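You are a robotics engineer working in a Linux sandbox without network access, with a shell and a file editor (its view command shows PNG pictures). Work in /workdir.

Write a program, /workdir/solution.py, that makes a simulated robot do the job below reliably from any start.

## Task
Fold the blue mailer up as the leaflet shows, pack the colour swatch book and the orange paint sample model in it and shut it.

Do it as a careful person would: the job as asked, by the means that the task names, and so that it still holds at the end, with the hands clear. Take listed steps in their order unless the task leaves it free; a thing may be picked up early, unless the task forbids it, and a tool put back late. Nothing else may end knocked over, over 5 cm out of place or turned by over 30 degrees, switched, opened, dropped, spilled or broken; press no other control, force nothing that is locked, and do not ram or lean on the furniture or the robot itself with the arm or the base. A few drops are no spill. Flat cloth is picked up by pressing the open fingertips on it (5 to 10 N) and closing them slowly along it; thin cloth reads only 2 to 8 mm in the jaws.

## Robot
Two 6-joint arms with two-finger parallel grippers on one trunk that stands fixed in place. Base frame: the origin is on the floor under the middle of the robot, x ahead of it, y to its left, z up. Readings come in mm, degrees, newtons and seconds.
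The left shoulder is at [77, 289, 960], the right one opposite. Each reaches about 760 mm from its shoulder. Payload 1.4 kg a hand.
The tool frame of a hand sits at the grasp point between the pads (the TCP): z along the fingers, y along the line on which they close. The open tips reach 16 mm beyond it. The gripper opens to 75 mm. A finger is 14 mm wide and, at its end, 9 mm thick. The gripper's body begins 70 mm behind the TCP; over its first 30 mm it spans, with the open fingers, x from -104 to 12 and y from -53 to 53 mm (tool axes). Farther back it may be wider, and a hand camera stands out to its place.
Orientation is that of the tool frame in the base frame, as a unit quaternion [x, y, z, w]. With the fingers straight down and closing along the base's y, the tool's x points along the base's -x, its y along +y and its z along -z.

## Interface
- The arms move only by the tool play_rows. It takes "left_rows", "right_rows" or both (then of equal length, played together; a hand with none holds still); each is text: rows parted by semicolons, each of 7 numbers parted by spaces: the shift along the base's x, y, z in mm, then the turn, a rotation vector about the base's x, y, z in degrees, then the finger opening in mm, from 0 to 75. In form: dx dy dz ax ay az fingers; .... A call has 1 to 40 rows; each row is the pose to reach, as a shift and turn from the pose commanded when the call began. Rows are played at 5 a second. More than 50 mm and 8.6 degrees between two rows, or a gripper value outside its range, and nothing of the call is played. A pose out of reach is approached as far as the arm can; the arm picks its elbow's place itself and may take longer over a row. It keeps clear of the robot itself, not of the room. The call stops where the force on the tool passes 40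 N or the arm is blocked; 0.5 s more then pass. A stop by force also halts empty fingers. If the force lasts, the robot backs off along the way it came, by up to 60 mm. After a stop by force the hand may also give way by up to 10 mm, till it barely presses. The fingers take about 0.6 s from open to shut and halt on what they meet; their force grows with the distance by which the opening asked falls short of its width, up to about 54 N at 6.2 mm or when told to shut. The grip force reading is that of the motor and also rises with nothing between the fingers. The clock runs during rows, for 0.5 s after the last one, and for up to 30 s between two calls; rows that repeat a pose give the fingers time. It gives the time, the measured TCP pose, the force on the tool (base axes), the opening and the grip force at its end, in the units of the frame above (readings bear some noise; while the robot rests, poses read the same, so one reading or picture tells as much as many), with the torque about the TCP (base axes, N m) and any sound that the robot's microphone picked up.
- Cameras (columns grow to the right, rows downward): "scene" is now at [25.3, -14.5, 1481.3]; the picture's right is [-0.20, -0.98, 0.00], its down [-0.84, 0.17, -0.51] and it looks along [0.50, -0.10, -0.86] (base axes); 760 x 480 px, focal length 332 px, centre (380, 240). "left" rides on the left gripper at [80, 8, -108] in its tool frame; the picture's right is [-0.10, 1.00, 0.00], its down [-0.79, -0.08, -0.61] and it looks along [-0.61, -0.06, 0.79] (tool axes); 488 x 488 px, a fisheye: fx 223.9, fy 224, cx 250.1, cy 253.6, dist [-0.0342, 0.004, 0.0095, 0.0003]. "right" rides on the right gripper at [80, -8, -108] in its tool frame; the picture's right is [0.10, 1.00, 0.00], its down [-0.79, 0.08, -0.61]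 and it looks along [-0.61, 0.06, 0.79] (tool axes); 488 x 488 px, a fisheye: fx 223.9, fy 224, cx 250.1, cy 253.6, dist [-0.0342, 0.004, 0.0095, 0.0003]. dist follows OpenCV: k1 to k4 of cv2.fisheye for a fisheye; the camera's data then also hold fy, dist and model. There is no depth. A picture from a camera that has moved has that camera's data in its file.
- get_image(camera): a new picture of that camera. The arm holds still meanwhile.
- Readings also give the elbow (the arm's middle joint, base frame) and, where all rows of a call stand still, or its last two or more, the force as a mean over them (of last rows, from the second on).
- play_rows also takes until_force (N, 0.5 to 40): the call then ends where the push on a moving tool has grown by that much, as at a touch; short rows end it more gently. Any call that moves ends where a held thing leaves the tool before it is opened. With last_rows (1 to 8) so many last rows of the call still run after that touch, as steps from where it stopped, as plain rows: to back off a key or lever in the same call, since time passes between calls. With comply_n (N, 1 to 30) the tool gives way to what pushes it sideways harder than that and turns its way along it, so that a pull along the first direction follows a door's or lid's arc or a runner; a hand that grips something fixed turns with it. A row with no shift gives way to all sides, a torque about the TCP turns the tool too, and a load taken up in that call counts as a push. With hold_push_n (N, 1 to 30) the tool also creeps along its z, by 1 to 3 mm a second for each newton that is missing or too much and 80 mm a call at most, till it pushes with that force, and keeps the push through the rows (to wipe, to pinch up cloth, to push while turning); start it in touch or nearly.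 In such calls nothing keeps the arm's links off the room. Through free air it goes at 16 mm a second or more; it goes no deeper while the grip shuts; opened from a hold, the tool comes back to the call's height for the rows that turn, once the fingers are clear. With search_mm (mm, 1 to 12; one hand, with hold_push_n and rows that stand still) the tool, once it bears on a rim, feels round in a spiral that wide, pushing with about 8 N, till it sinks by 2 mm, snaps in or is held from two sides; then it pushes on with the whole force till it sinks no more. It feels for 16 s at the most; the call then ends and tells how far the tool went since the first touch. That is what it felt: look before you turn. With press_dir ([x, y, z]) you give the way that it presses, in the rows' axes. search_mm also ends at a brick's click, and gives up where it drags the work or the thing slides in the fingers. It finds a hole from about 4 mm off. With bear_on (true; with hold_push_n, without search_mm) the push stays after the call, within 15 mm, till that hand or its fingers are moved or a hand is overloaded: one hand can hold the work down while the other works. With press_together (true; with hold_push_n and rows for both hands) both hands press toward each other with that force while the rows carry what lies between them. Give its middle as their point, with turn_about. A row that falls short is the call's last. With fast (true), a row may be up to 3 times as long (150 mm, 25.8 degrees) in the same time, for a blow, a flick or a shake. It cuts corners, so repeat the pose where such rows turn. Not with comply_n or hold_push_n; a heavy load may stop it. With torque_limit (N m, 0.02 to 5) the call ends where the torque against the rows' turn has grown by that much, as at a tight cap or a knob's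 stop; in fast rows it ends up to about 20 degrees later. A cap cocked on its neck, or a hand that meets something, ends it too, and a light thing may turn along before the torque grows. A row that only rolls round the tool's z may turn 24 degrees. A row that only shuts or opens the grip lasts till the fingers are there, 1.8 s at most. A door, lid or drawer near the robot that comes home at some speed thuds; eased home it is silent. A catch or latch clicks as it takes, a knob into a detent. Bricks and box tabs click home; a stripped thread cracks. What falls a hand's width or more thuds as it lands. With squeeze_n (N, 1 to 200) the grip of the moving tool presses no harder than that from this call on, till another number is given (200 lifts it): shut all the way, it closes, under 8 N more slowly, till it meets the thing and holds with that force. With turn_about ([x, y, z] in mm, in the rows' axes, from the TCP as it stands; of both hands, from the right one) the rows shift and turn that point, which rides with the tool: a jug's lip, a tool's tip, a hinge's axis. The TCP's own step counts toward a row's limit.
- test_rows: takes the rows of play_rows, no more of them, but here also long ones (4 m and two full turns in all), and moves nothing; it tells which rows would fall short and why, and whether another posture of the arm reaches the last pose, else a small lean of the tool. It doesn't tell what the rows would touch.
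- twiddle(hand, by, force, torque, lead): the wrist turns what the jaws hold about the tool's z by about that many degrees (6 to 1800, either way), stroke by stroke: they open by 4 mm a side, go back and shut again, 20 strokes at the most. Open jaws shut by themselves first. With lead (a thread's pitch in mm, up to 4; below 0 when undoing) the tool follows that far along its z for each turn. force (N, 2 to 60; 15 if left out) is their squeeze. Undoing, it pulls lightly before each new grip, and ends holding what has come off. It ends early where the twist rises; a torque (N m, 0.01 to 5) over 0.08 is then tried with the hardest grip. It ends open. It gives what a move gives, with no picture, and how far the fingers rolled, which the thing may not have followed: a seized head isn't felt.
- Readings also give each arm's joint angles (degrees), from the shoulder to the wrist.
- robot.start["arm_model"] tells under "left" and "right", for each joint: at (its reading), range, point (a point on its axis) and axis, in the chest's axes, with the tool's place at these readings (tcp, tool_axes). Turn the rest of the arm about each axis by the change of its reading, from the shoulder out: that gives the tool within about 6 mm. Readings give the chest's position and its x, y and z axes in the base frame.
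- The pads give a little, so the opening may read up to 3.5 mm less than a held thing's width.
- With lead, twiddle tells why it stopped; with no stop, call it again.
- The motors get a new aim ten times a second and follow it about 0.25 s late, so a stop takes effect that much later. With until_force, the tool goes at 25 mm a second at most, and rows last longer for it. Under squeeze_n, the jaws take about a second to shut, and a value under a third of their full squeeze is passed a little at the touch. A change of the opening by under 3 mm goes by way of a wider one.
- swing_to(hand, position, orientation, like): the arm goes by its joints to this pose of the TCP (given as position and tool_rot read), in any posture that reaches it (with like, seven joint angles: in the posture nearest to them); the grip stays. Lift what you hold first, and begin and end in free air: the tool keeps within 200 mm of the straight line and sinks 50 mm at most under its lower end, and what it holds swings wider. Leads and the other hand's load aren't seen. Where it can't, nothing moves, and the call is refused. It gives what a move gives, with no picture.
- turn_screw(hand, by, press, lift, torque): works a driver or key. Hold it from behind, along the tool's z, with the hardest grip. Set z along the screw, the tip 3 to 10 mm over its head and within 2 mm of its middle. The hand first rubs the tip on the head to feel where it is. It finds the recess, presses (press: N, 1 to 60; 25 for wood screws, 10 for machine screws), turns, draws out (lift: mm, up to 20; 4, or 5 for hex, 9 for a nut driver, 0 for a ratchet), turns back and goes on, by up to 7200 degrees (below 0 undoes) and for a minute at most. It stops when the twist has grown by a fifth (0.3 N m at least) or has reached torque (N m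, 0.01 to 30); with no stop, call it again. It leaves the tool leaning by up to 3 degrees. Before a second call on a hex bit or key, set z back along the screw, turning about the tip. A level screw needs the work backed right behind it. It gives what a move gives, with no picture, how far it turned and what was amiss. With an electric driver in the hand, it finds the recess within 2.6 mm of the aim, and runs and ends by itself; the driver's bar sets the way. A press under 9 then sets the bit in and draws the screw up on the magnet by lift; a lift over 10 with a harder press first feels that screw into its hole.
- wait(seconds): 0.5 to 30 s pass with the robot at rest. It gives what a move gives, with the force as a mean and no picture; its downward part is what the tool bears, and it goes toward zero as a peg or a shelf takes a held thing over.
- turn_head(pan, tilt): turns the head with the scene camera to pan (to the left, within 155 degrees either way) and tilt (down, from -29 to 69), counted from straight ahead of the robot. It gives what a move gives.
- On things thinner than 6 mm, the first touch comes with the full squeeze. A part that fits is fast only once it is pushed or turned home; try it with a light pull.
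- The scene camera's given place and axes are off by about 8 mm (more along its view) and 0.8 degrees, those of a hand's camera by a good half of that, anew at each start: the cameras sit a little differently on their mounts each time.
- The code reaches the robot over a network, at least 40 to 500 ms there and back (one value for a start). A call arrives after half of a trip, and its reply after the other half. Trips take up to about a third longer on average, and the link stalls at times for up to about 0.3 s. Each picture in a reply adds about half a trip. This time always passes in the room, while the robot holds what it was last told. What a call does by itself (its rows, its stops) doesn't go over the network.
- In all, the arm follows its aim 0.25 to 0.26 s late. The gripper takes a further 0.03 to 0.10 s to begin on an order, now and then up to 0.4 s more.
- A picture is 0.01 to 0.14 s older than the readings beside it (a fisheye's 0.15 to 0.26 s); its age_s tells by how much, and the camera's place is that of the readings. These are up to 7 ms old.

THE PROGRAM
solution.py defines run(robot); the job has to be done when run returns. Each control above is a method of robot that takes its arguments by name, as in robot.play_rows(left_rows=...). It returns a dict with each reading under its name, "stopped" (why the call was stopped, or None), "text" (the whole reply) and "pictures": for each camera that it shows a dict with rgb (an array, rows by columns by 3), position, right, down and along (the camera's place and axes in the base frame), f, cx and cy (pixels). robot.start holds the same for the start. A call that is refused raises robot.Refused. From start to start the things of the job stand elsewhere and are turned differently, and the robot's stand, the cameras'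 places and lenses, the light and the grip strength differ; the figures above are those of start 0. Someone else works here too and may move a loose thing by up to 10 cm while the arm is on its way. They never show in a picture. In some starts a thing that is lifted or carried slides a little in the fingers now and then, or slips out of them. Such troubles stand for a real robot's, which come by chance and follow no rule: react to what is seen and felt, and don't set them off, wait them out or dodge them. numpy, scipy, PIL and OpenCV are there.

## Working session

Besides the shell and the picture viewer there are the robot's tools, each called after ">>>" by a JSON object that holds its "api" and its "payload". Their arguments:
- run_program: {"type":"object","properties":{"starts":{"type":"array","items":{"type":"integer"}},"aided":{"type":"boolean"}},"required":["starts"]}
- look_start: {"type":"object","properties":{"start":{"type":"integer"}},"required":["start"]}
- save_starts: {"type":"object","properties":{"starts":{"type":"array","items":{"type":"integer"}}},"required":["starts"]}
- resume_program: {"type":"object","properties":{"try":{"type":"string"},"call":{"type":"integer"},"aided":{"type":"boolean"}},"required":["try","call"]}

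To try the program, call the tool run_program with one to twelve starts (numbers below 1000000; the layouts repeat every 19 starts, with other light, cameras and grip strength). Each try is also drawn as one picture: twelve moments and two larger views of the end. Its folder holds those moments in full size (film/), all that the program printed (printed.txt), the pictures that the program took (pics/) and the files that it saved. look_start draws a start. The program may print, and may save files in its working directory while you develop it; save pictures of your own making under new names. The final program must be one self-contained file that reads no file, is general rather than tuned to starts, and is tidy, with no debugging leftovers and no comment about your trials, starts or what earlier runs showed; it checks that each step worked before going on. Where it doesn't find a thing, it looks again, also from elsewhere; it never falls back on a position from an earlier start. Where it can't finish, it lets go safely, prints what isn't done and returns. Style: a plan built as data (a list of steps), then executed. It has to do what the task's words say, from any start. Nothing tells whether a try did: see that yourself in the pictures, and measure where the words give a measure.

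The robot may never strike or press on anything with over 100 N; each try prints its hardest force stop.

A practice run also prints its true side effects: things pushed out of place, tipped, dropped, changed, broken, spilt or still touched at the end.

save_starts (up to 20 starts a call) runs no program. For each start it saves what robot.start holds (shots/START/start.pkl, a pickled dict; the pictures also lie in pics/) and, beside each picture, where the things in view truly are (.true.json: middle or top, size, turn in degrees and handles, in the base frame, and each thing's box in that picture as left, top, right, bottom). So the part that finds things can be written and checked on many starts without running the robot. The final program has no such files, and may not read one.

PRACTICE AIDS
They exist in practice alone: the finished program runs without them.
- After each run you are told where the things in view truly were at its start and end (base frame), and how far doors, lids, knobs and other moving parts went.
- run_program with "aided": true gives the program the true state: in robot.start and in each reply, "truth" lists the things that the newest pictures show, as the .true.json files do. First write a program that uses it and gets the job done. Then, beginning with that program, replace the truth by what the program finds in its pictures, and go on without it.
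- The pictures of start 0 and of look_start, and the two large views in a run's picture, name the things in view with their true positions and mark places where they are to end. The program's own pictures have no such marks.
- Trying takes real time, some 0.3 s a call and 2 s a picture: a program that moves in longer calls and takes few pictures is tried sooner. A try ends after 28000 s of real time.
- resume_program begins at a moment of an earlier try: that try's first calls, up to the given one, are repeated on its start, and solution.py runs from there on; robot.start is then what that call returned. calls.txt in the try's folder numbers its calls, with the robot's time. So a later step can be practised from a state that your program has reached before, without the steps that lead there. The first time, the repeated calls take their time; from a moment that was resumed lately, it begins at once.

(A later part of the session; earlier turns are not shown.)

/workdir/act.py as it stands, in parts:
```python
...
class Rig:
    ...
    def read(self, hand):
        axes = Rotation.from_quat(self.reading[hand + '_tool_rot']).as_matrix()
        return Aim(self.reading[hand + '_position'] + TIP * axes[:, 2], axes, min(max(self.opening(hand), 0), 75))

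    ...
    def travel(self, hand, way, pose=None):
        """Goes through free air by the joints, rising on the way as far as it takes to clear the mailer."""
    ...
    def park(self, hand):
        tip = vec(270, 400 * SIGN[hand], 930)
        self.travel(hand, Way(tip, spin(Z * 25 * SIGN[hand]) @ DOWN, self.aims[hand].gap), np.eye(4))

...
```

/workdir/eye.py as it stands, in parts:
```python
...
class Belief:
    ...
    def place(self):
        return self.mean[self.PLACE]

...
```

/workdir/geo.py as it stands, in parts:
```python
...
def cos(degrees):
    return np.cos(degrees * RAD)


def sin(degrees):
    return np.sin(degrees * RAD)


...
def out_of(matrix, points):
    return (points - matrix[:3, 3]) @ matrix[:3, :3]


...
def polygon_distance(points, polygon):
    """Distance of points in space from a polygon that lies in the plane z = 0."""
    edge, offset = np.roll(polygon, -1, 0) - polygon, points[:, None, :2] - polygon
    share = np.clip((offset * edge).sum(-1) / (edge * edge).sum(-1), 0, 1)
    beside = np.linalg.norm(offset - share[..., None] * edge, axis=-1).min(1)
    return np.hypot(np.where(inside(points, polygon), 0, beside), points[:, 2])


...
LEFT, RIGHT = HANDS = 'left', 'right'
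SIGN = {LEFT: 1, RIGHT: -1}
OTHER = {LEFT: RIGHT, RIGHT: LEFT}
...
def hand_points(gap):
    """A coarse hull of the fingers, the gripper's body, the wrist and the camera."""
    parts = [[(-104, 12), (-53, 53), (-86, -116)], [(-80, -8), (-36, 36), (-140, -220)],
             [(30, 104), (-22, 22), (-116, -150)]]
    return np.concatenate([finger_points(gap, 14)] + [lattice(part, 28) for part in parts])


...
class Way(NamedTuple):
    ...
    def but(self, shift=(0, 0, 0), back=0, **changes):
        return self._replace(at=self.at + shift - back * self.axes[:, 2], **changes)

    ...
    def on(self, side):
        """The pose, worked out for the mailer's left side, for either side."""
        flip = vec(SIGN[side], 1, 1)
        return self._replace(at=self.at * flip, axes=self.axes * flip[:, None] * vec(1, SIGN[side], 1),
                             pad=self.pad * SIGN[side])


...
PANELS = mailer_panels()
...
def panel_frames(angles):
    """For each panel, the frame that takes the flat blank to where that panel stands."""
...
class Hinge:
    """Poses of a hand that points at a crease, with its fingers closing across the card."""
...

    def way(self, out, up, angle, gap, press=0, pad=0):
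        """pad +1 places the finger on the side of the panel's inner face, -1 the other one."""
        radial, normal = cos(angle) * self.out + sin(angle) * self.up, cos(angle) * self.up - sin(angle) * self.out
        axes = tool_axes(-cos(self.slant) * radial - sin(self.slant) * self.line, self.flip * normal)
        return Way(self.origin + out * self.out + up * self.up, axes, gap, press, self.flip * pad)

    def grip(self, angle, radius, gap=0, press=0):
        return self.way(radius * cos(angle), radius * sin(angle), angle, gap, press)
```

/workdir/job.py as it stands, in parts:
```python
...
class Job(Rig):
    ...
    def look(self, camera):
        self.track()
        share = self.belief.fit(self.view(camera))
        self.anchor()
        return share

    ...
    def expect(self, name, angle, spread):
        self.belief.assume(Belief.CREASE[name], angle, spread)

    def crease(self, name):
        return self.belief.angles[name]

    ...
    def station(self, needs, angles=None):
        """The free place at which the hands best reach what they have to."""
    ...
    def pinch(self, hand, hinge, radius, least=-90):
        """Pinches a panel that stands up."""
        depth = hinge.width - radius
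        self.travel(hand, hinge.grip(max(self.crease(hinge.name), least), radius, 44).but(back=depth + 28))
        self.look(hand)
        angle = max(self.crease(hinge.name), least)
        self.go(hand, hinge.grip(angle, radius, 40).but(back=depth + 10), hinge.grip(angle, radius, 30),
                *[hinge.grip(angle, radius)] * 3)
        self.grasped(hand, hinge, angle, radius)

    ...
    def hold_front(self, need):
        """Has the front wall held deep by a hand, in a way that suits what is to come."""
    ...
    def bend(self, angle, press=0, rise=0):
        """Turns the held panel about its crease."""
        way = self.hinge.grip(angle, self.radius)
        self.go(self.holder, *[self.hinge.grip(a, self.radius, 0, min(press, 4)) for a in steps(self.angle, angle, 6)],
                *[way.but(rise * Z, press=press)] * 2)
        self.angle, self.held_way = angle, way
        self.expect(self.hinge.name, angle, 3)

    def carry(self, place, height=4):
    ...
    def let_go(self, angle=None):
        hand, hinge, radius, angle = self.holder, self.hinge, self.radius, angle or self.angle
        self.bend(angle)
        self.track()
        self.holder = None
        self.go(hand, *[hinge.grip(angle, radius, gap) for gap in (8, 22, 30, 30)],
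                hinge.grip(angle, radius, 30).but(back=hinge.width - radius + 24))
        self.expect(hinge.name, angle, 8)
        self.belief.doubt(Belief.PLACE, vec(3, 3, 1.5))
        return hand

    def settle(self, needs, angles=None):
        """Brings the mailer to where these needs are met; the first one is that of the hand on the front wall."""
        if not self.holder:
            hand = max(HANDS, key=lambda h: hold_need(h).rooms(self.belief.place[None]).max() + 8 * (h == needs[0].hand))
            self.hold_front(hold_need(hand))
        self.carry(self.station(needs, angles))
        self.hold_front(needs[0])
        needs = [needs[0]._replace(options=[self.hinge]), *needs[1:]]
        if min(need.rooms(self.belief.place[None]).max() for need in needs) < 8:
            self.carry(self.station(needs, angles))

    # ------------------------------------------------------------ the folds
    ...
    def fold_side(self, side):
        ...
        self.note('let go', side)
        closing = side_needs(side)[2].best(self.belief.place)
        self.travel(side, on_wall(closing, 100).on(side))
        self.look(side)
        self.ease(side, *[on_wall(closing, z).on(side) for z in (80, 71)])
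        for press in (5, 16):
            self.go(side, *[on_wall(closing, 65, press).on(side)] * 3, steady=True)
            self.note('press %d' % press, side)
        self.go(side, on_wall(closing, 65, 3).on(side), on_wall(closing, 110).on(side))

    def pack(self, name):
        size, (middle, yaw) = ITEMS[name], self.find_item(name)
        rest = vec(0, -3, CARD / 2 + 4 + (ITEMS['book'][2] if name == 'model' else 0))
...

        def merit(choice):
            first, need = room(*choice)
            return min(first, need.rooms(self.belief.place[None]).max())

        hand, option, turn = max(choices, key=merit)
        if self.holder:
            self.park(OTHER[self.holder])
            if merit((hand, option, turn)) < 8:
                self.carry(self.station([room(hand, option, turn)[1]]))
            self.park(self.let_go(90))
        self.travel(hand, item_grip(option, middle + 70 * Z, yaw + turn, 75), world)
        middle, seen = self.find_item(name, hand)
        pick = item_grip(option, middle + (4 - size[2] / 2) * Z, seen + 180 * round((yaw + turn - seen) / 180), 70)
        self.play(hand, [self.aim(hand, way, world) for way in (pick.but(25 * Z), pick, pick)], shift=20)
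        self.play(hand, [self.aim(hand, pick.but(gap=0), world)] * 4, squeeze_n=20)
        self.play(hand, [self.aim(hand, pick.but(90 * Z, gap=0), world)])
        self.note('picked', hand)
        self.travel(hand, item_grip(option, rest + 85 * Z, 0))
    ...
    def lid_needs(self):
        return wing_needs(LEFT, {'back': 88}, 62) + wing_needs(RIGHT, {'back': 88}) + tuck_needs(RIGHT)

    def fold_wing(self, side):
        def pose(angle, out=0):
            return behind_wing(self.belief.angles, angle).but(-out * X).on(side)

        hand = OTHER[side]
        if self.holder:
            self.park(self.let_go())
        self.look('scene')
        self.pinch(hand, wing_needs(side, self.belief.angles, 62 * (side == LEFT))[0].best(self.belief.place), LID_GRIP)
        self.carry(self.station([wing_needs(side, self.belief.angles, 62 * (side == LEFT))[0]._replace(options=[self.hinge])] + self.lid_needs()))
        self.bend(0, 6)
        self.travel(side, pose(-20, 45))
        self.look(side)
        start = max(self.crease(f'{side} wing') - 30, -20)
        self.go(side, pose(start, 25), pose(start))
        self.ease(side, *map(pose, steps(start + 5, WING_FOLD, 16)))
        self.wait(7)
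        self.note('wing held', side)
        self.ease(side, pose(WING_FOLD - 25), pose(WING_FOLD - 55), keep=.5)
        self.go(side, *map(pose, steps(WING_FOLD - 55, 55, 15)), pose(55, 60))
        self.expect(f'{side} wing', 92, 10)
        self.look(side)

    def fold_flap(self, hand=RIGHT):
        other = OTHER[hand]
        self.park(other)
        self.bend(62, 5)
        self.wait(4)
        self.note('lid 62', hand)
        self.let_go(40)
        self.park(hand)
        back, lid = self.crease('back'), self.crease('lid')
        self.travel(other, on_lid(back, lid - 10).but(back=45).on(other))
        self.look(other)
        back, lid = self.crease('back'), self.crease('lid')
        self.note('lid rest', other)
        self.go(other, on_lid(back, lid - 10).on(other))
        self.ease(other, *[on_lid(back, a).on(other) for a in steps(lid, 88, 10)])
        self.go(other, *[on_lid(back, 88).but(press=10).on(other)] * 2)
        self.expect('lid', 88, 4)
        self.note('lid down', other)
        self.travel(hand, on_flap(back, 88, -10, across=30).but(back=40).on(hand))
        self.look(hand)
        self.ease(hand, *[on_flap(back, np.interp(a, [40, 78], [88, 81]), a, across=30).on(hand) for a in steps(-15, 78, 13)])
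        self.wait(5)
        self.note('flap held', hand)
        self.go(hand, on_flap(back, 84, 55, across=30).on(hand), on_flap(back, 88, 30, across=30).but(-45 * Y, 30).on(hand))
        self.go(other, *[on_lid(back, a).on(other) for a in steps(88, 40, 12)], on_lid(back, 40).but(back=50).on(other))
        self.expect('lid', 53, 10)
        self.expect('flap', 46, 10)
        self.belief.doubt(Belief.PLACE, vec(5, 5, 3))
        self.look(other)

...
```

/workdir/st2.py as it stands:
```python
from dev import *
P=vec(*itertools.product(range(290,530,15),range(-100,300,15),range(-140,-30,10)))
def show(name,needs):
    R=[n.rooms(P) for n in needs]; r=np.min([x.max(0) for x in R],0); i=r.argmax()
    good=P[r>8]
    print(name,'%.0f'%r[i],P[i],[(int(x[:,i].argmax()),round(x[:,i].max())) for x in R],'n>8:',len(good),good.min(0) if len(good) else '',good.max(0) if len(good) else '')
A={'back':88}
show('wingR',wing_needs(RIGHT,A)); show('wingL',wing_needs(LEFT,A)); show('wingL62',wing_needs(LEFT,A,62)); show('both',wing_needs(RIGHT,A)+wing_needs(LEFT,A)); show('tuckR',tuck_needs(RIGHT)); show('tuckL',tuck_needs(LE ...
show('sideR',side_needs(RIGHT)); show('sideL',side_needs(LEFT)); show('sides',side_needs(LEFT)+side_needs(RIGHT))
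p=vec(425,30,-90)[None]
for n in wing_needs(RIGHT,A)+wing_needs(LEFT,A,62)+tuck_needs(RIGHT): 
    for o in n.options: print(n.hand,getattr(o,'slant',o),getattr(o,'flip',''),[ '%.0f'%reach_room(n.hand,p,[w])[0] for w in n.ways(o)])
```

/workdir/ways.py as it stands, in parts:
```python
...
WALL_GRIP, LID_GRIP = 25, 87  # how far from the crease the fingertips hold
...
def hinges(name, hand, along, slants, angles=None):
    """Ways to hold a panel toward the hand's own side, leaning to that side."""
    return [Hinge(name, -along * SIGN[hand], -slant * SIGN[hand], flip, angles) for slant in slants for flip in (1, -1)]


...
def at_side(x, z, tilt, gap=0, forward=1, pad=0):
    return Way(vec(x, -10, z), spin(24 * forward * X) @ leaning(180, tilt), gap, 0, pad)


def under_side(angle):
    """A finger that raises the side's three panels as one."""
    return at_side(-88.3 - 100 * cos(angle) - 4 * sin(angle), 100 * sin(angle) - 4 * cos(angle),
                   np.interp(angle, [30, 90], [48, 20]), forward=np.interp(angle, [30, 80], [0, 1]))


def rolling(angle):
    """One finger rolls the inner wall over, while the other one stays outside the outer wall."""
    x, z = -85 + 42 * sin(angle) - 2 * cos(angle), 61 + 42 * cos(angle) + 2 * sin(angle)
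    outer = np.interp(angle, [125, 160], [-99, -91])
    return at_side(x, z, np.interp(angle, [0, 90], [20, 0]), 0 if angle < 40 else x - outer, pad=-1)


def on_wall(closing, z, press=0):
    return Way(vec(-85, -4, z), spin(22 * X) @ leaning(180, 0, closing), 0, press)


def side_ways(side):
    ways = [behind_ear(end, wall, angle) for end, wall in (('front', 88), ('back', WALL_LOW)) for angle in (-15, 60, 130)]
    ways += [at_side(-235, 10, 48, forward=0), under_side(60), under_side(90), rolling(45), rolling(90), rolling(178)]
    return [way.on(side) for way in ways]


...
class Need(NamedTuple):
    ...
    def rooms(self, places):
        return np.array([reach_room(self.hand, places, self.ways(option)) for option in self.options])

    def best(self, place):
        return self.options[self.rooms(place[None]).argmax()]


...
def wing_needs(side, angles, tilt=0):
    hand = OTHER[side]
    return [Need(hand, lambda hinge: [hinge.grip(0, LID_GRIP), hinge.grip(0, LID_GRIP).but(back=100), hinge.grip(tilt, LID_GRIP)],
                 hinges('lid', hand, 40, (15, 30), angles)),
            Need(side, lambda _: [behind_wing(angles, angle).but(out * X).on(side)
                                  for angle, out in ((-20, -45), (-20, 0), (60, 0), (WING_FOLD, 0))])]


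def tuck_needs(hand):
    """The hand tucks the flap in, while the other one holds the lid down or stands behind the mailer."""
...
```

```bash
cd /workdir; python3 - <<'E'
s=open('geo.py').read()
s=s.replace("""    def way(self, out, up, angle""","""    def depth(self, radius):
        \"\"\"How far fingers that pinch at this radius have to draw back to be free of the panel.\"\"\"
        depth = (self.width - radius) / cos(self.slant)
        return min(depth, 46 / sin(abs(self.slant))) if self.name == 'lid' else depth

    def way(self, out, up, angle""")
open('geo.py','w').write(s)
s=open('ways.py').read()
s=s.replace("""[hinge.grip(0, LID_GRIP), hinge.grip(0, LID_GRIP).but(back=100), hinge.grip(tilt, LID_GRIP)],
                 hinges('lid', hand, 40, (15, 30), angles)),""","""[hinge.grip(0, LID_GRIP).but(back=back) for back in (0, hinge.depth(LID_GRIP) + 24)] +
                 [hinge.grip(tilt, LID_GRIP)], hinges('lid', hand, 36, (30, 42), angles)),""")
open('ways.py','w').write(s)
E
cat >> st2.py <<'E'
for n in [wing_needs(RIGHT,A)[0],wing_needs(LEFT,A)[0]]:
    for o in n.options:
        w=o.grip(0,LID_GRIP,30); T=panel_frames({'back':88,'left wing':92,'right wing':92})
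        print(n.hand,o.slant,o.flip,'cam dir',np.round(w.axes[:,0],1),[round(min(polygon_distance(out_of(T[n.hand+' wing'],hand_points(30)@w.axes.T+w.but(back=b).at),PANELS[n.hand+' wing'].outline))) for b in (0,20,40)])
show('all',wing_needs(RIGHT,A)+wing_needs(LEFT,A,62)+tuck_needs(RIGHT))
E
python3 st2.py
```

```text
wingR 28 [380. -40. -90.] [(3, 29), (0, 28)] n>8: 456 [ 290. -100. -110.] [455. 215. -70.]
wingL 29 [380.  35. -90.] [(2, 29), (0, 29)] n>8: 402 [ 290. -100. -110.] [455. 215. -70.]
wingL62 16 [380.  20. -80.] [(3, 16), (0, 20)] n>8: 111 [ 335. -100.  -90.] [455. 140. -70.]
both 26 [365.   5. -90.] [(3, 27), (0, 26), (2, 28), (0, 27)] n>8: 306 [ 290. -100. -110.] [440. 215. -70.]
tuckR 22 [455.  50. -80.] [(4, 24), (0, 38), (0, 22)] n>8: 226 [ 365. -100.  -90.] [485. 170. -40.]
tuckL 22 [ 455.  -55. -100.] [(4, 25), (0, 38), (0, 22)] n>8: 225 [ 365. -100. -140.] [485. 200. -90.]
sideR 28 [ 500.  -10. -110.] [(1, 28), (0, 28), (0, 33)] n>8: 309 [ 395. -100. -130.] [515. 185. -80.]
sideL 28 [500. -10. -70.] [(1, 30), (0, 28), (0, 29)] n>8: 341 [ 395. -100. -100.] [515. 215. -50.]
sides 21 [425. -70. -90.] [(1, 25), (0, 21), (0, 37), (2, 26), (0, 21), (0, 57)] n>8: 82 [ 395. -100.  -90.] [455. 170. -90.]
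left -30 1 ['12', '10', '12']
left -30 -1 ['23', '1', '23']
left -42 1 ['14', '20', '14']
left -42 -1 ['30', '14', '30']
right None  ['23', '24', '45', '27']
right 30 1 ['14', '-4', '18']
right 30 -1 ['4', '11', '11']
right 42 1 ['25', '19', '14']
right 42 -1 ['4', '14', '13']
left None  ['19', '22', '41', '33']
left (10, 1)  ['12', '7']
left (10, -1)  ['1', '2']
left (20, 1)  ['19', '19']
left (20, -1)  ['2', '5']
left (30, 1)  ['25', '26']
left (30, -1)  ['1', '7']
left None  ['35', '45']
right None  ['11', '16', '16', '18', '42', '47']
left -30 1 cam dir [0.9 0.  0.5] [9, 20, 31]
left -30 -1 cam dir [-0.9 -0.  -0.5] [27, 27, 30]
left -42 1 cam dir [0.7 0.  0.7] [3, 12, 23]
left -42 -1 cam dir [-0.7 -0.  -0.7] [21, 21, 23]
right 30 1 cam dir [ 0.9 -0.  -0.5] [27, 27, 30]
right 30 -1 cam dir [-0.9  0.   0.5] [9, 20, 31]
right 42 1 cam dir [ 0.7 -0.  -0.7] [21, 21, 23]
right 42 -1 cam dir [-0.7  0.   0.7] [3, 12, 23]
all 13 [440.   5. -90.] [(3, 13), (0, 16), (2, 14), (0, 15), (4, 16), (0, 29), (0, 17)] n>8: 15 [425. -40. -90.] [440.  80. -90.]
```

```bash
cd /workdir; python3 - <<'E'
s=open('ways.py').read()
s=s.replace("hinges('lid', hand, 36, (30, 42), angles)),","[Hinge('lid', -36 * SIGN[hand], -slant * SIGN[hand], -SIGN[hand], angles) for slant in (32, 42)]),")
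s=s.replace("""    ways += [at_side(-235, 10, 48, forward=0), under_side(60), under_side(90), rolling(45), rolling(90), rolling(178)]""","""    ways += [at_side(-235, 10, 48, forward=0), under_side(60), under_side(90), *map(rolling, (45, 90, 178)), at_side(-85, 90, 0)]""")
open('ways.py','w').write(s)
s=open('job.py').read()
s=s.replace("""        self.carry(self.station(needs, angles))
        self.hold_front(needs[0])
        needs = [needs[0]._replace(options=[self.hinge]), *needs[1:]]
        if min(need.rooms(self.belief.place[None]).max() for need in needs) < 8:
            self.carry(self.station(needs, angles))
""","""        self.bring(needs, angles)
        self.hold_front(needs[0])
        self.bring([needs[0]._replace(options=[self.hinge]), *needs[1:]], angles)

    def room(self, needs):
        return min(need.rooms(self.belief.place[None]).max() for need in needs)

    def bring(self, needs, angles=None, enough=10):
        \"\"\"Carries the mailer to a better place, unless the hands reach well enough where it is.\"\"\"
        if self.room(needs) < enough:
            if not self.holder:
                self.hold_front(max(map(hold_need, HANDS), key=lambda need: self.room([need])))
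            self.carry(self.station(needs, angles))
""")
s=s.replace("""        depth = hinge.width - radius
        self.travel(hand, hinge.grip(max(self.crease(hinge.name), least), radius, 44).but(back=depth + 28))""","""        depth = hinge.depth(radius)
        self.travel(hand, hinge.grip(max(self.crease(hinge.name), least), radius, 44).but(back=depth + 26))""")
s=s.replace("hinge.grip(angle, radius, 30).but(back=hinge.width - radius + 24))","hinge.grip(angle, radius, 30).but(back=hinge.depth(radius) + 24))")
s=s.replace("""            if merit((hand, option, turn)) < 8:
                self.carry(self.station([room(hand, option, turn)[1]]))
""","""            self.bring([room(hand, option, turn)[1], *self.lid_needs()])
""")
s=s.replace("""        hand = OTHER[side]
        if self.holder:
            self.park(self.let_go())
        self.look('scene')
        self.pinch(hand, wing_needs(side, self.belief.angles, 62 * (side == LEFT))[0].best(self.belief.place), LID_GRIP)
        self.carry(self.station([wing_needs(side, self.belief.angles, 62 * (side == LEFT))[0]._replace(options=[self.hinge])] + self.lid_needs()))
        self.bend(0, 6)
""","""        hand, needs = OTHER[side], wing_needs(side, self.belief.angles, 62 * (side == LEFT))
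        self.bring(needs, enough=5)
        if self.holder:
            self.park(self.let_go())
        self.look('scene')
        self.pinch(hand, needs[0].best(self.belief.place), LID_GRIP)
        self.bend(0, 6)
""")
open('job.py','w').write(s)
E
for k in 4 0 2 3 5 6 7 9 10 12 13 14 16 18; do V=1 timeout 100 python3 dry.py $k; done 2>&1 | cut -c1-170
```

```text
  station [455. 180. -20.] 18 from [452. 178. -66.]
  station [ 440.  180. -110.] 23 from [455. 180. -20.]
  station [425. 150. -90.] 17 from [ 440.   180.  -109.9]
  station [440.   0. -90.] 14 from [424.9 150.  -89.8]
  station [365. -60. -90.] 10 from [440.   0. -90.]
  station [365.  60. -90.] 10 from [365. -60. -90.]
   let_go:168 -1 left [  7.  42.  55.  89.  47. -81.]
   fold_wing:339 -1 left [  7.  42.  55.  89.  47. -81.]
   fold_flap:375 -3 right [ 57.  18. 147. -26. 108. 109.]
   fold_flap:378 -2 right [ 70.   2. 153. -13. 117. 120.]
   tuck:395 -2 right [ 70.   2. 153. -13. 117. 120.]
4 dry 331 calls 742 s
  station [473.  72. -33.] 31 from [473.  72. -33.]
  station [ 425.   75. -100.] 23 from [473.  72. -33.]
  station [425.  75. -90.] 21 from [424.8  75.1 -99.9]
  station [440.   0. -90.] 14 from [424.7  75.  -90. ]
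  station [350.   0. -80.] 18 from [439.9  -0.  -90. ]
  station [335.  30. -90.] 15 from [349.8  -0.  -80. ]
FAILED Trouble("a pose is out of the right arm's reach") ['main:76', 'whole:14', 'fold_flap:375', 'ease:129', 'go:121', 'command:18', 'command:94']
   fold_flap:373 1 right [ 65. -32. 165.   8. 114. 117.]
   fold_flap:375 -3 right [ 60.   8. 157. -25. 111. 112.]
0 dry 295 calls 637 s
FAILED Trouble("a pose is out of the left arm's reach") ['main:76', 'whole:14', 'fold_front:197', 'take:117', 'scoop:83', 'travel:165', 'command:18', 'command:94']
2 dry 19 calls 50 s
  station [455. 345. 120.] 13 from [411. 312. -73.]
FAILED Trouble("a pose is out of the left arm's reach") ['main:76', 'whole:14', 'fold_front:199', 'carry:158', 'aim:100', 'command:18', 'command:94']
   scoop:83 -2 left [ 34.  26. 149.   6. 141. -27.]
   scoop:94 -3 left [ 34.  30. 149.   2. 141. -27.]
   scoop:95 -3 left [ 33.  33. 149.  -1. 141. -28.]
   scoop:97 3 left [ 30.  37. 147.  -7. 141. -32.]
3 dry 26 calls 65 s
  station [410. 210. 160.] 17 from [ 428.  197. -106.]
  station [ 425.  210. -130.] 17 from [410. 210. 160.]
  station [425. 150. -90.] 17 from [ 425.2  209.9 -129.8]
  station [440.   0. -90.] 14 from [425.3 150.1 -89.9]
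  station [350.   0. -80.] 18 from [440.   -0.1 -90. ]
  station [335.  30. -90.] 15 from [350.1   0.  -79.9]
FAILED Trouble("a pose is out of the right arm's reach") ['main:76', 'whole:14', 'fold_flap:375', 'ease:129', 'go:121', 'command:18', 'command:94']
   lift_edge:73 1 left [ 3. 64. 66. 87. 98. 79.]
   lift_edge:76 1 left [ 3. 64. 66. 87. 98. 79.]
   fold_flap:373 2 right [ 65. -32. 165.   8. 114. 116.]
   fold_flap:375 -3 right [ 60.   8. 157. -26. 111. 112.]
5 dry 296 calls 638 s
  station [470. 105. -40.] 17 from [481. 114. -77.]
  station [ 455.  105. -110.] 26 from [470. 105. -40.]
  station [ 455.  105. -100.] 20 from [ 455.1  105.  -110. ]
  station [425. 105. -90.] 19 from [ 455.1  105.  -100. ]
  station [440.   0. -90.] 14 from [425.1 105.  -90.3]
  station [425.  60. -80.] -66 from [440.   -0.1 -90.1]
FAILED Trouble("a pose is out of the right arm's reach") ['main:76', 'whole:14', 'fold_wing:343', 'travel:165', 'command:18', 'command:94']
   lift_edge:73 3 left [ 14.  68.  55.  85.  60. -65.]
   lift_edge:76 3 left [ 14.  68.  55.  85.  60. -65.]
   pinch:104 1 left [  4.  48.  44.  87.  47. -71.]
6 dry 240 calls 511 s
  station [485. 270.  50.] 11 from [ 377.  293. -120.]
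FAILED Trouble("a pose is out of the left arm's reach") ['main:76', 'whole:14', 'fold_front:199', 'carry:158', 'aim:100', 'command:18', 'command:94']
   lift_edge:73 3 left [-14.  64.  69.  85. 103.  56.]
   lift_edge:76 3 left [-14.  64.  69.  85. 103.  56.]
   scoop:83 2 left [-50.  33. 124.  34.  46.  -0.]
   scoop:94 1 left [-49.  36. 124.  31.  46.   0.]
   scoop:95 2 left [-49.  38. 124.  29.  46.   1.]
7 dry 26 calls 64 s
  station [455. 255. -10.] 19 from [462. 254. -53.]
  station [ 380.  225. -100.] 19 from [455. 255. -10.]
  station [365. 210. -90.] -3 from [ 379.9  225.  -100. ]
  station [365. 210. -90.] -3 from [365. 210. -90.]
  station [365. 210. -90.] -3 from [365. 210. -90.]
  station [365. 210. -90.] -3 from [365. 210. -90.]
  station [365. 210. -90.] -3 from [365. 210. -90.]
  station [365. 210. -90.] -3 from [365. 210. -90.]
  station [455. 165. -80.] 19 from [365. 210. -90.]
  station [395. 150. -90.] 0 from [455.2 165.1 -80.1]
  station [335. 105. -80.] 10 from [395.1 150.  -90.1]
  station [335. 105. -90.] 15 from [335. 105. -80.]
FAILED Trouble('the right arm has no way there') ['main:76', 'whole:14', 'fold_flap:373', 'travel:182']
   lift_edge:65 3 left [ 9. 12. 82. 85. 90.  9.]
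   fold_ear:242 -3 right [ 40.  31. 136. -27.  62.  61.]
   fold_ear:245 -3 right [ 46.  39. 128. -30.  66.  66.]
   fold_ear:246 1 right [ 44.  40. 127. -28.  64.  64.]
   fold_side:290 2 right [ 64.  65.  34.  71. 110. -28.]
   pinch:104 2 right [ 64.  65.  34.  71. 110. -28.]
   pack:314 1 left [-25. -30. 123.  87.  90.  -0.]
   pack:321 -1 left [ 36.  54.  30.  69. 104.  26.]
9 dry 292 calls 635 s
  station [ 425.  210. -160.] 17 from [ 439.  159. -115.]
  station [ 425.  210. -130.] 17 from [ 425.  210. -160.]
  station [425. 150. -90.] 17 from [ 425.  210. -130.]
  station [440.  15. -90.] 13 from [425.1 150.  -90.1]
  station [350.  15. -80.] 19 from [440.  15. -90.]
  station [335.  30. -90.] 15 from [350.  15. -80.]
FAILED Trouble("a pose is out of the right arm's reach") ['main:76', 'whole:14', 'fold_flap:375', 'ease:129', 'go:121', 'command:18', 'command:94']
   lift_edge:73 0 left [ 21.  66.  62.  88. 123.  86.]
   lift_edge:76 0 left [ 21.  66.  62.  88. 123.  86.]
   scoop:97 2 left [ 15.  33. 167. -67. 113.  82.]
   fold_flap:373 2 right [ 65. -32. 165.   8. 114. 116.]
   fold_flap:375 -3 right [ 60.   8. 157. -26. 111. 112.]
10 dry 296 calls 638 s
  station [470. 225. -40.] 18 from [490. 245. -73.]
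  station [ 425.  180. -100.] 10 from [470. 225. -40.]
  station [ 440.  180. -110.] 25 from [ 425.  180. -100.]
  station [410. 180. -90.] 8 from [ 440.   180.  -110.1]
  station [410. 180. -90.] 8 from [410. 180. -90.]
  station [410. 180. -90.] 8 from [410. 180. -90.]
  station [410. 180. -90.] 8 from [410. 180. -90.]
  station [410.  180.  -90.1] 8 from [410.  180.  -90.1]
  station [410.  180.  -90.1] 8 from [410.  180.  -90.1]
  station [425. 120. -90.] 17 from [410.  180.  -90.1]
  station [425.  60. -90.] 11 from [424.9 120.  -90. ]
  station [425.  60. -80.] -66 from [425.  60. -90.]
FAILED Trouble("a pose is out of the right arm's reach") ['main:76', 'whole:14', 'fold_wing:343', 'travel:165', 'command:18', 'command:94']
   scoop:97 2 left [  5.  34. 167. -70.  76. -74.]
   pinch:104 1 left [  4.  48.  44.  87.  47. -71.]
12 dry 242 calls 520 s
FAILED Trouble("a pose is out of the left arm's reach") ['main:76', 'whole:14', 'fold_front:197', 'take:117', 'scoop:83', 'travel:165', 'command:18', 'command:94']
13 dry 19 calls 50 s
  station [440. 255. 100.] 13 from [427. 276. -70.]
  station [ 425.  225. -120.] 18 from [440. 255. 100.]
FAILED Trouble("a pose is out of the left arm's reach") ['main:76', 'whole:14', 'fold_back:208', 'settle:179', 'bring:191', 'carry:158', 'aim:100', 'command:18', 'command
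   lift_edge:73 0 left [ 12.  67.  72.  88.  98. -65.]
   lift_edge:76 0 left [ 12.  67.  72.  88.  98. -65.]
   carry:158 -1 left [ 8. 69. 51. 89. 78. 30.]
14 dry 29 calls 87 s
FAILED Trouble('the right arm has no way there') ['main:76', 'whole:14', 'fold_front:197', 'take:118', 'lift_edge:65', 'travel:182']
16 dry 2 calls 14 s
  station [455. 135. -20.] 26 from [461. 132. -63.]
  station [ 455.  135. -110.] 26 from [455. 135. -20.]
  station [ 455.  105. -100.] 20 from [ 455.3  135.  -109.9]
  station [425. 105. -90.] 19 from [455.3 105.  -99.9]
  station [440.   0. -90.] 14 from [425.  105.  -89.9]
  station [395. -15. -90.] -6 from [439.9   0.  -89.9]
FAILED Trouble("a pose is out of the left arm's reach") ['main:76', 'whole:14', 'fold_wing:341', 'pinch:104', 'travel:165', 'command:18', 'command:94']
18 dry 237 calls 499 s
```

```bash
cd /workdir; python3 - <<'E'
s=open('job.py').read()
s=s.replace("""        self.go(side, on_wall(closing, 65, 3).on(side), on_wall(closing, 110).on(side))
""","""        self.go(side, on_wall(closing, 65, 3).on(side), on_wall(closing, 110).on(side))
        self.expect('back', 88, 3)
        self.look(side)
""")
s=s.replace("""        self.bring(needs, enough=5)
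""","""        self.bring(self.lid_needs(), enough=5)
""")
open('job.py','w').write(s)
E
for k in 4 0 5 6 10 12 18; do V=1 timeout 100 python3 dry.py $k; done 2>&1 | cut -c1-170
```

```text
  station [455. 180. -20.] 18 from [452. 178. -66.]
  station [ 440.  180. -110.] 23 from [455. 180. -20.]
  station [425. 150. -90.] 17 from [ 440.   180.  -109.9]
  station [440.   0. -90.] 14 from [424.9 150.  -89.8]
   fold_flap:380 -2 right [ 48.   6. 161. -30. 102. 103.]
4 dry 324 calls 728 s
  station [473.  72. -33.] 31 from [473.  72. -33.]
  station [ 425.   75. -100.] 23 from [473.  72. -33.]
  station [425.  75. -90.] 21 from [424.8  75.1 -99.9]
  station [440.   0. -90.] 14 from [424.7  75.  -90. ]
   fold_flap:380 -2 right [ 48.   6. 161. -30. 103. 103.]
0 dry 324 calls 721 s
  station [410. 210. 160.] 17 from [ 428.  197. -106.]
  station [ 425.  210. -130.] 17 from [410. 210. 160.]
  station [425. 150. -90.] 17 from [ 425.2  209.9 -129.8]
  station [440.   0. -90.] 14 from [425.3 150.1 -89.9]
   lift_edge:73 1 left [ 3. 64. 66. 87. 98. 79.]
   lift_edge:76 1 left [ 3. 64. 66. 87. 98. 79.]
   fold_flap:380 -2 right [ 47.   6. 161. -30. 102. 103.]
5 dry 324 calls 719 s
  station [470. 105. -40.] 17 from [481. 114. -77.]
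  station [ 455.  105. -110.] 26 from [470. 105. -40.]
  station [ 455.  105. -100.] 20 from [ 455.1  105.  -110. ]
  station [425. 105. -90.] 19 from [ 455.1  105.  -100. ]
  station [440.   0. -90.] 14 from [425.1 105.  -90.3]
   lift_edge:73 3 left [ 14.  68.  55.  85.  60. -65.]
   lift_edge:76 3 left [ 14.  68.  55.  85.  60. -65.]
   fold_flap:380 -2 right [ 48.   6. 161. -30. 103. 103.]
6 dry 325 calls 727 s
  station [ 425.  210. -160.] 17 from [ 439.  159. -115.]
  station [ 425.  210. -130.] 17 from [ 425.  210. -160.]
  station [425. 150. -90.] 17 from [ 425.  210. -130.]
  station [440.  15. -90.] 13 from [425.1 150.  -90.1]
   lift_edge:73 0 left [ 21.  66.  62.  88. 123.  86.]
   lift_edge:76 0 left [ 21.  66.  62.  88. 123.  86.]
   scoop:97 2 left [ 15.  33. 167. -67. 113.  82.]
   fold_flap:380 -2 right [ 50.   8. 158. -29. 104. 105.]
10 dry 324 calls 721 s
  station [470. 225. -40.] 18 from [490. 245. -73.]
  station [ 425.  180. -100.] 10 from [470. 225. -40.]
  station [ 440.  180. -110.] 25 from [ 425.  180. -100.]
  station [410. 180. -90.] 8 from [ 440.   180.  -110.1]
  station [410. 180. -90.] 8 from [410. 180. -90.]
  station [410. 180. -90.] 8 from [410. 180. -90.]
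  station [410. 180. -90.] 8 from [410. 180. -90.]
  station [410.  180.  -90.1] 8 from [410.  180.  -90.1]
  station [410.  180.  -90.1] 8 from [410.  180.  -90.1]
  station [425. 120. -90.] 17 from [410.  180.  -90.1]
  station [425.  60. -90.] 11 from [424.9 120.  -90. ]
   scoop:97 2 left [  5.  34. 167. -70.  76. -74.]
   fold_flap:380 -3 right [ 59.  12. 151. -24. 110. 112.]
12 dry 327 calls 737 s
  station [455. 135. -20.] 26 from [461. 132. -63.]
  station [ 455.  135. -110.] 26 from [455. 135. -20.]
  station [ 455.  105. -100.] 20 from [ 455.3  135.  -109.9]
  station [425. 105. -90.] 19 from [455.3 105.  -99.9]
  station [440.   0. -90.] 14 from [425.  105.  -89.9]
   fold_flap:380 -2 right [ 48.   6. 161. -30. 102. 103.]
18 dry 325 calls 725 s
```

```bash
cd /workdir; sed -i "s/on_flap(back, 88, 30, across=30).but(-45 \* Y, 30).on(hand))/on_flap(back, 88, 25, across=30).but(-75 * X, 25).on(hand))/" job.py; python3 dry.py 4
```

```text
4 dry 324 calls 728 s
```

>>> {"api": "run_program", "payload": {"starts": [61,19,25,37], "aided": true}}

```text
start 61: the program ran to its end; ended at 184 s after 91 calls; force stops 0; side effects: none; picture: runs/026_start61/film.png
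truly, at the start (base frame, mm): blue mailer middle [452.0, 178.0, 741.0], turned -66.0 degrees; colour swatch book middle [567.0, -295.0, 752.0], turned -179.0 degrees; blue mailer inside top [456.0, 180.0, 743.0], turned -66.0 degrees; orange paint sample model middle [562.0, -219.0, 753.0], turned -174.0 degrees; blue mailer left inner wall middle [376.0, 348.0, 741.0], turned to -0.0 degrees (shut 90.0, open 0.0); blue mailer left wall top middle [390.0, 318.0, 741.0], turned to -0.0 degrees (shut 90.0, open 0.0); blue mailer left outer wall middle [404.0, 287.0, 741.0], turned to -0.0 degrees (shut 90.0, open 0.0); blue mailer left back ear middle [482.0, 309.0, 741.0], turned to 0.0 degrees (shut 90.0, open 0.0); blue mailer left front ear middle [335.0, 243.0, 741.0], turned to -0.0 degrees (shut 90.0, open 0.0); blue mailer left lid wing middle [560.0, 335.0, 741.0], turned to 0.0 degrees (shut 90.0, open 0.0); white sample tray middle [565.0, -259.0, 745.0], turned -177.0 degrees; blue mailer back wall middle [527.0, 211.0, 741.0], turned to -0.0 degrees (shut 90.0, open 0.0); blue mailer front wall middle [377.0, 145.0, 741.0], turned to 0.0 degrees (shut 90.0, open 0.0); blue mailer lid middle [600.0, 244.0, 741.0], turned to -0.0 degrees (shut 90.0, open 0.0)
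truly, at the end (base frame, mm): blue mailer middle [459.0, 264.0, 742.0], turned -97.0 degrees; colour swatch book middle [567.0, -295.0, 752.0], turned -179.0 degrees; blue mailer inside top [463.0, 263.0, 743.0], turned -97.0 degrees; orange paint sample model middle [562.0, -219.0, 753.0], turned -174.0 degrees; blue mailer left front ear middle [414.0, 378.0, 770.0], turned to 1.3 degrees (shut 90.0, open 0.0); blue mailer front wall middle [400.0, 271.0, 771.0], turned to 74.7 degrees (shut 90.0, open 0.0); blue mailer left outer wall middle [474.0, 382.0, 742.0], turned to 0.3 degrees (shut 90.0, open 0.0); blue mailer left wall top middle [478.0, 416.0, 742.0], turned to -0.0 degrees (shut 90.0, open 0.0); blue mailer left inner wall middle [482.0, 448.0, 742.0], turned to -0.0 degrees (shut 90.0, open 0.0); blue mailer right front ear middle [386.0, 165.0, 769.0], turned to -1.0 degrees (shut 90.0, open 0.0); blue mailer left back ear middle [552.0, 360.0, 742.0], turned to 0.9 degrees (shut 90.0, open 0.0); blue mailer back wall middle [540.0, 254.0, 741.0], turned to -0.0 degrees (shut 90.0, open 0.0); blue mailer right outer wall middle [444.0, 146.0, 742.0], turned to 0.0 degrees (shut 90.0, open 0.0); white sample tray middle [565.0, -259.0, 745.0], turned -177.0 degrees; blue mailer right wall top middle [440.0, 112.0, 742.0], turned to 0.8 degrees (shut 90.0, open 0.0); blue mailer right back ear middle [525.0, 147.0, 742.0], turned to 0.3 degrees (shut 90.0, open 0.0)
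truly, parts that move: blue mailer left inner wall turns from 90 (shut) to 0 (open) degrees: -0 at the start, -0 to -0 on the way, -0 at the end; blue mailer left wall top turns from 90 (shut) to 0 (open) degrees: -0 at the start, -0 to -0 on the way, -0 at the end; blue mailer left outer wall turns from 90 (shut) to 0 (open) degrees: -0 at the start, -0 to 1 on the way, 0.3 at the end; blue mailer left back ear turns from 90 (shut) to 0 (open) degrees: 0 at the start, 0 to 1 on the way, 0.9 at the end; blue mailer left front ear turns from 90 (shut) to 0 (open) degrees: -0 at the start, -9.9 to 1.3 on the way, 1.3 at the end; blue mailer left lid wing turns from 90 (shut) to 0 (open) degrees: 0 at the start, 0 to 0.8 on the way, 0.7 at the end; blue mailer back wall turns from 90 (shut) to 0 (open) degrees: -0 at the start, -0.1 to 2.7 on the way, -0 at the end; blue mailer front wall turns from 90 (shut) to 0 (open) degrees: 0 at the start, 0 to 141.3 on the way, 74.7 at the end

start 19: the program ran to its end; ended at 6 s after 3 calls; force stops 0; side effects: none; picture: runs/026_start19/film.png
truly, at the start (base frame, mm): blue mailer middle [473.0, 72.0, 741.0], turned -33.0 degrees; colour swatch book middle [445.0, -289.0, 752.0], turned 86.0 degrees; blue mailer inside top [475.0, 75.0, 743.0], turned -33.0 degrees; orange paint sample model middle [521.0, -292.0, 753.0], turned 91.0 degrees; blue mailer left front ear middle [339.0, 63.0, 741.0], turned to -0.0 degrees (shut 90.0, open 0.0); blue mailer left outer wall middle [373.0, 137.0, 741.0], turned to -0.0 degrees (shut 90.0, open 0.0); blue mailer left wall top middle [345.0, 155.0, 741.0], turned to -0.0 degrees (shut 90.0, open 0.0); blue mailer left inner wall middle [317.0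, 173.0, 741.0], turned to -0.0 degrees (shut 90.0, open 0.0); blue mailer front wall middle [428.0, 4.0, 741.0], turned to 0.0 degrees (shut 90.0, open 0.0); blue mailer left back ear middle [427.0, 198.0, 741.0], turned to 0.0 degrees (shut 90.0, open 0.0); blue mailer back wall middle [518.0, 141.0, 741.0], turned to -0.0 degrees (shut 90.0, open 0.0); blue mailer left lid wing middle [478.0, 262.0, 741.0], turned to 0.0 degrees (shut 90.0, open 0.0); blue mailer right front ear middle [519.0, -54.0, 741.0], turned to -0.0 degrees (shut 90.0, open 0.0); blue mailer right outer wall middle [573.0, 7.0, 741.0], turned to -0.0 degrees (shut 90.0, open 0.0); blue mailer lid middle [561.0, 208.0, 741.0], turned to -0.0 degrees (shut 90.0, open 0.0); blue mailer right back ear middle [607.0, 81.0, 741.0], turned to 0.0 degrees (shut 90.0, open 0.0)
truly, at the end (base frame, mm): blue mailer middle [473.0, 72.0, 741.0], turned -33.0 degrees; colour swatch book middle [445.0, -289.0, 752.0], turned 86.0 degrees; blue mailer inside top [475.0, 75.0, 743.0], turned -33.0 degrees; orange paint sample model middle [521.0, -292.0, 753.0], turned 91.0 degrees; blue mailer front wall middle [428.0, 4.0, 741.0], turned to 0.0 degrees (shut 90.0, open 0.0); blue mailer right front ear middle [519.0, -54.0, 741.0], turned to -0.0 degrees (shut 90.0, open 0.0); blue mailer left front ear middle [339.0, 63.0, 741.0], turned to -0.0 degrees (shut 90.0, open 0.0); blue mailer left outer wall middle [373.0, 137.0, 741.0], turned to -0.0 degrees (shut 90.0, open 0.0); blue mailer right outer wall middle [573.0, 7.0, 741.0], turned to -0.0 degrees (shut 90.0, open 0.0); blue mailer left wall top middle [345.0, 155.0, 741.0], turned to -0.0 degrees (shut 90.0, open 0.0); blue mailer left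 inner wall middle [317.0, 173.0, 741.0], turned to -0.0 degrees (shut 90.0, open 0.0); blue mailer right wall top middle [601.0, -11.0, 741.0], turned to -0.0 degrees (shut 90.0, open 0.0); blue mailer right inner wall middle [629.0, -29.0, 741.0], turned to -0.0 degrees (shut 90.0, open 0.0); blue mailer left back ear middle [427.0, 198.0, 741.0], turned to 0.0 degrees (shut 90.0, open 0.0); blue mailer back wall middle [518.0, 141.0, 741.0], turned to -0.0 degrees (shut 90.0, open 0.0); white sample tray middle [481.0, -291.0, 745.0], turned 88.0 degrees
truly, parts that move: blue mailer left front ear turns from 90 (shut) to 0 (open) degrees: -0 at the start, -0 to -0 on the way, -0 at the end; blue mailer left outer wall turns from 90 (shut) to 0 (open) degrees: -0 at the start, -0 to -0 on the way, -0 at the end; blue mailer left wall top turns from 90 (shut) to 0 (open) degrees: -0 at the start, -0 to -0 on the way, -0 at the end; blue mailer left inner wall turns from 90 (shut) to 0 (open) degrees: -0 at the start, -0 to -0 on the way, -0 at the end; blue mailer front wall turns from 90 (shut) to 0 (open) degrees: 0 at the start, 0 to 0 on the way, 0 at the end; blue mailer left back ear turns from 90 (shut) to 0 (open) degrees: 0 at the start, 0 to 0 on the way, 0 at the end; blue mailer back wall turns from 90 (shut) to 0 (open) degrees: -0 at the start, -0 to -0 on the way, -0 at the end; blue mailer left lid wing turns from 90 (shut) to 0 (open) degrees: 0 at the start, 0 to 0 on the way, 0 at the end

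start 25: the program ran to its end; ended at 230 s after 116 calls; force stops 0; side effects: none; picture: runs/026_start25/film.png
truly, at the start (base frame, mm): blue mailer middle [481.0, 114.0, 741.0], turned -77.0 degrees; colour swatch book middle [475.0, -227.0, 752.0], turned -91.0 degrees; blue mailer inside top [485.0, 115.0, 743.0], turned -77.0 degrees; orange paint sample model middle [399.0, -228.0, 753.0], turned -86.0 degrees; blue mailer left inner wall middle [438.0, 295.0, 741.0], turned to -0.0 degrees (shut 90.0, open 0.0); blue mailer left wall top middle [446.0, 263.0, 741.0], turned to -0.0 degrees (shut 90.0, open 0.0); blue mailer left outer wall middle [454.0, 230.0, 741.0], turned to -0.0 degrees (shut 90.0, open 0.0); blue mailer left front ear middle [378.0, 200.0, 741.0], turned to -0.0 degrees (shut 90.0, open 0.0); blue mailer left back ear middle [535.0, 237.0, 741.0], turned to 0.0 degrees (shut 90.0, open 0.0); white sample tray middle [439.0, -228.0, 745.0], turned -89.0 degrees; blue mailer left lid wing middle [616.0, 248.0, 741.0], turned to 0.0 degrees (shut 90.0, open 0.0)
truly, at the end (base frame, mm): blue mailer middle [482.0, 167.0, 742.0], turned -100.0 degrees; colour swatch book middle [475.0, -227.0, 752.0], turned -91.0 degrees; blue mailer inside top [486.0, 167.0, 743.0], turned -100.0 degrees; orange paint sample model middle [399.0, -228.0, 753.0], turned -86.0 degrees; blue mailer left front ear middle [439.0, 284.0, 768.0], turned to 0.9 degrees (shut 90.0, open 0.0); white sample tray middle [439.0, -228.0, 745.0], turned -89.0 degrees; blue mailer front wall middle [419.0, 178.0, 769.0], turned to 66.3 degrees (shut 90.0, open 0.0); blue mailer left inner wall middle [514.0, 350.0, 742.0], turned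 to 0.0 degrees (shut 90.0, open 0.0); blue mailer left wall top middle [508.0, 318.0, 742.0], turned to -0.0 degrees (shut 90.0, open 0.0); blue mailer left outer wall middle [502.0, 284.0, 742.0], turned to 0.4 degrees (shut 90.0, open 0.0); blue mailer right front ear middle [400.0, 73.0, 768.0], turned to -0.9 degrees (shut 90.0, open 0.0); blue mailer left back ear middle [580.0, 259.0, 742.0], turned to 1.0 degrees (shut 90.0, open 0.0); blue mailer back wall middle [563.0, 153.0, 742.0], turned to -0.1 degrees (shut 90.0, open 0.0); blue mailer right outer wall middle [461.0, 50.0, 742.0], turned to 0.0 degrees (shut 90.0, open 0.0)
truly, parts that move: blue mailer left inner wall turns from 90 (shut) to 0 (open) degrees: -0 at the start, -0 to -0 on the way, 0 at the end; blue mailer left wall top turns from 90 (shut) to 0 (open) degrees: -0 at the start, -0 to -0 on the way, -0 at the end; blue mailer left outer wall turns from 90 (shut) to 0 (open) degrees: -0 at the start, -0 to 1.4 on the way, 0.4 at the end; blue mailer left front ear turns from 90 (shut) to 0 (open) degrees: -0 at the start, -7.3 to 1.1 on the way, 0.9 at the end; blue mailer left back ear turns from 90 (shut) to 0 (open) degrees: 0 at the start, 0 to 1.1 on the way, 1 at the end; blue mailer left lid wing turns from 90 (shut) to 0 (open) degrees: 0 at the start, 0 to 0.9 on the way, 0.8 at the end; blue mailer right front ear turns from 90 (shut) to 0 (open) degrees: -0 at the start, -7.3 to -0 on the way, -0.9 at the end; blue mailer front wall turns from 90 (shut) to 0 (open) degrees: 0 at the start, 0 to 140 on the way, 66.3 at the end

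start 37: the program ran to its end; ended at 260 s after 138 calls; force stops 1, the hardest at 40 N; side effects: none; picture: runs/026_start37/film.png
truly, at the start (base frame, mm): blue mailer middle [461.0, 132.0, 741.0], turned -63.0 degrees; colour swatch book middle [522.0, -256.0, 752.0], turned -155.0 degrees; blue mailer inside top [465.0, 134.0, 743.0], turned -63.0 degrees; orange paint sample model middle [487.0, -188.0, 753.0], turned -150.0 degrees; blue mailer left front ear middle [340.0, 191.0, 741.0], turned to -0.0 degrees (shut 90.0, open 0.0); blue mailer front wall middle [388.0, 95.0, 741.0], turned to 0.0 degrees (shut 90.0, open 0.0); blue mailer left outer wall middle [406.0, 238.0, 741.0], turned to -0.0 degrees (shut 90.0, open 0.0); blue mailer left wall top middle [391.0, 268.0, 741.0], turned to -0.0 degrees (shut 90.0, open 0.0); blue mailer left inner wall middle [376.0, 297.0, 741.0], turned to -0.0 degrees (shut 90.0, open 0.0); blue mailer left back ear middle [483.0, 264.0, 741.0], turned to 0.0 degrees (shut 90.0, open 0.0); blue mailer back wall middle [534.0, 170.0, 741.0], turned to -0.0 degrees (shut 90.0, open 0.0); blue mailer right front ear middle [439.0, 0.0, 741.0], turned to -0.0 degrees (shut 90.0, open 0.0); blue mailer right outer wall middle [516.0, 26.0, 741.0], turned to -0.0 degrees (shut 90.0, open 0.0); blue mailer left lid wing middle [560.0, 295.0, 741.0], turned to 0.0 degrees (shut 90.0, open 0.0); blue mailer right back ear middle [582.0, 73.0, 741.0], turned to 0.0 degrees (shut 90.0, open 0.0); blue mailer right wall top middle [531.0, -4.0, 741.0], turned to -0.0 degrees (shut 90.0, open 0.0)
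truly, at the end (base frame, mm): blue mailer middle [481.0, 198.0, 742.0], turned -96.0 degrees; colour swatch book middle [522.0, -256.0, 752.0], turned -155.0 degrees; blue mailer inside top [485.0, 198.0, 743.0], turned -96.0 degrees; orange paint sample model middle [487.0, -188.0, 753.0], turned -150.0 degrees; blue mailer left front ear middle [431.0, 312.0, 768.0], turned to 1.1 degrees (shut 90.0, open 0.0); blue mailer front wall middle [418.0, 206.0, 769.0], turned to 66.5 degrees (shut 90.0, open 0.0); blue mailer left inner wall middle [502.0, 383.0, 742.0], turned to 0.2 degrees (shut 90.0, open 0.0); blue mailer left wall top middle [498.0, 350.0, 742.0], turned to 0.2 degrees (shut 90.0, open 0.0); blue mailer left outer wall middle [495.0, 317.0, 742.0], turned to 0.4 degrees (shut 90.0, open 0.0); white sample tray middle [505.0, -224.0, 745.0], turned -153.0 degrees; blue mailer right front ear middle [406.0, 99.0, 768.0], turned to -1.0 degrees (shut 90.0, open 0.0); blue mailer left back ear middle [573.0, 296.0, 742.0], turned to 1.2 degrees (shut 90.0, open 0.0); blue mailer back wall middle [563.0, 189.0, 742.0], turned to -0.1 degrees (shut 90.0, open 0.0); blue mailer right outer wall middle [468.0, 80.0, 742.0], turned to 0.1 degrees (shut 90.0, open 0.0); blue mailer right wall top middle [464.0, 46.0, 742.0], turned to 0.5 degrees (shut 90.0, open 0.0); blue mailer left lid wing middle [654.0, 279.0, 742.0], turned to 1.2 degrees (shut 90.0, open 0.0)
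truly, parts that move: blue mailer left front ear turns from 90 (shut) to 0 (open) degrees: -0 at the start, -8.3 to 1.2 on the way, 1.1 at the end; blue mailer front wall turns from 90 (shut) to 0 (open) degrees: 0 at the start, 0 to 140.5 on the way, 66.5 at the end; blue mailer left outer wall turns from 90 (shut) to 0 (open) degrees: -0 at the start, -0 to 2.4 on the way, 0.4 at the end; blue mailer left wall top turns from 90 (shut) to 0 (open) degrees: -0 at the start, -0.1 to 0.3 on the way, 0.2 at the end; blue mailer left inner wall turns from 90 (shut) to 0 (open) degrees: -0 at the start, -0.1 to 0.2 on the way, 0.2 at the end; blue mailer left back ear turns from 90 (shut) to 0 (open) degrees: 0 at the start, 0 to 1.9 on the way, 1.2 at the end; blue mailer back wall turns from 90 (shut) to 0 (open) degrees: -0 at the start, -0.6 to 3.9 on the way, -0.1 at the end; blue mailer right front ear turns from 90 (shut) to 0 (open) degrees: -0 at the start, -8.3 to -0 on the way, -1 at the end
```

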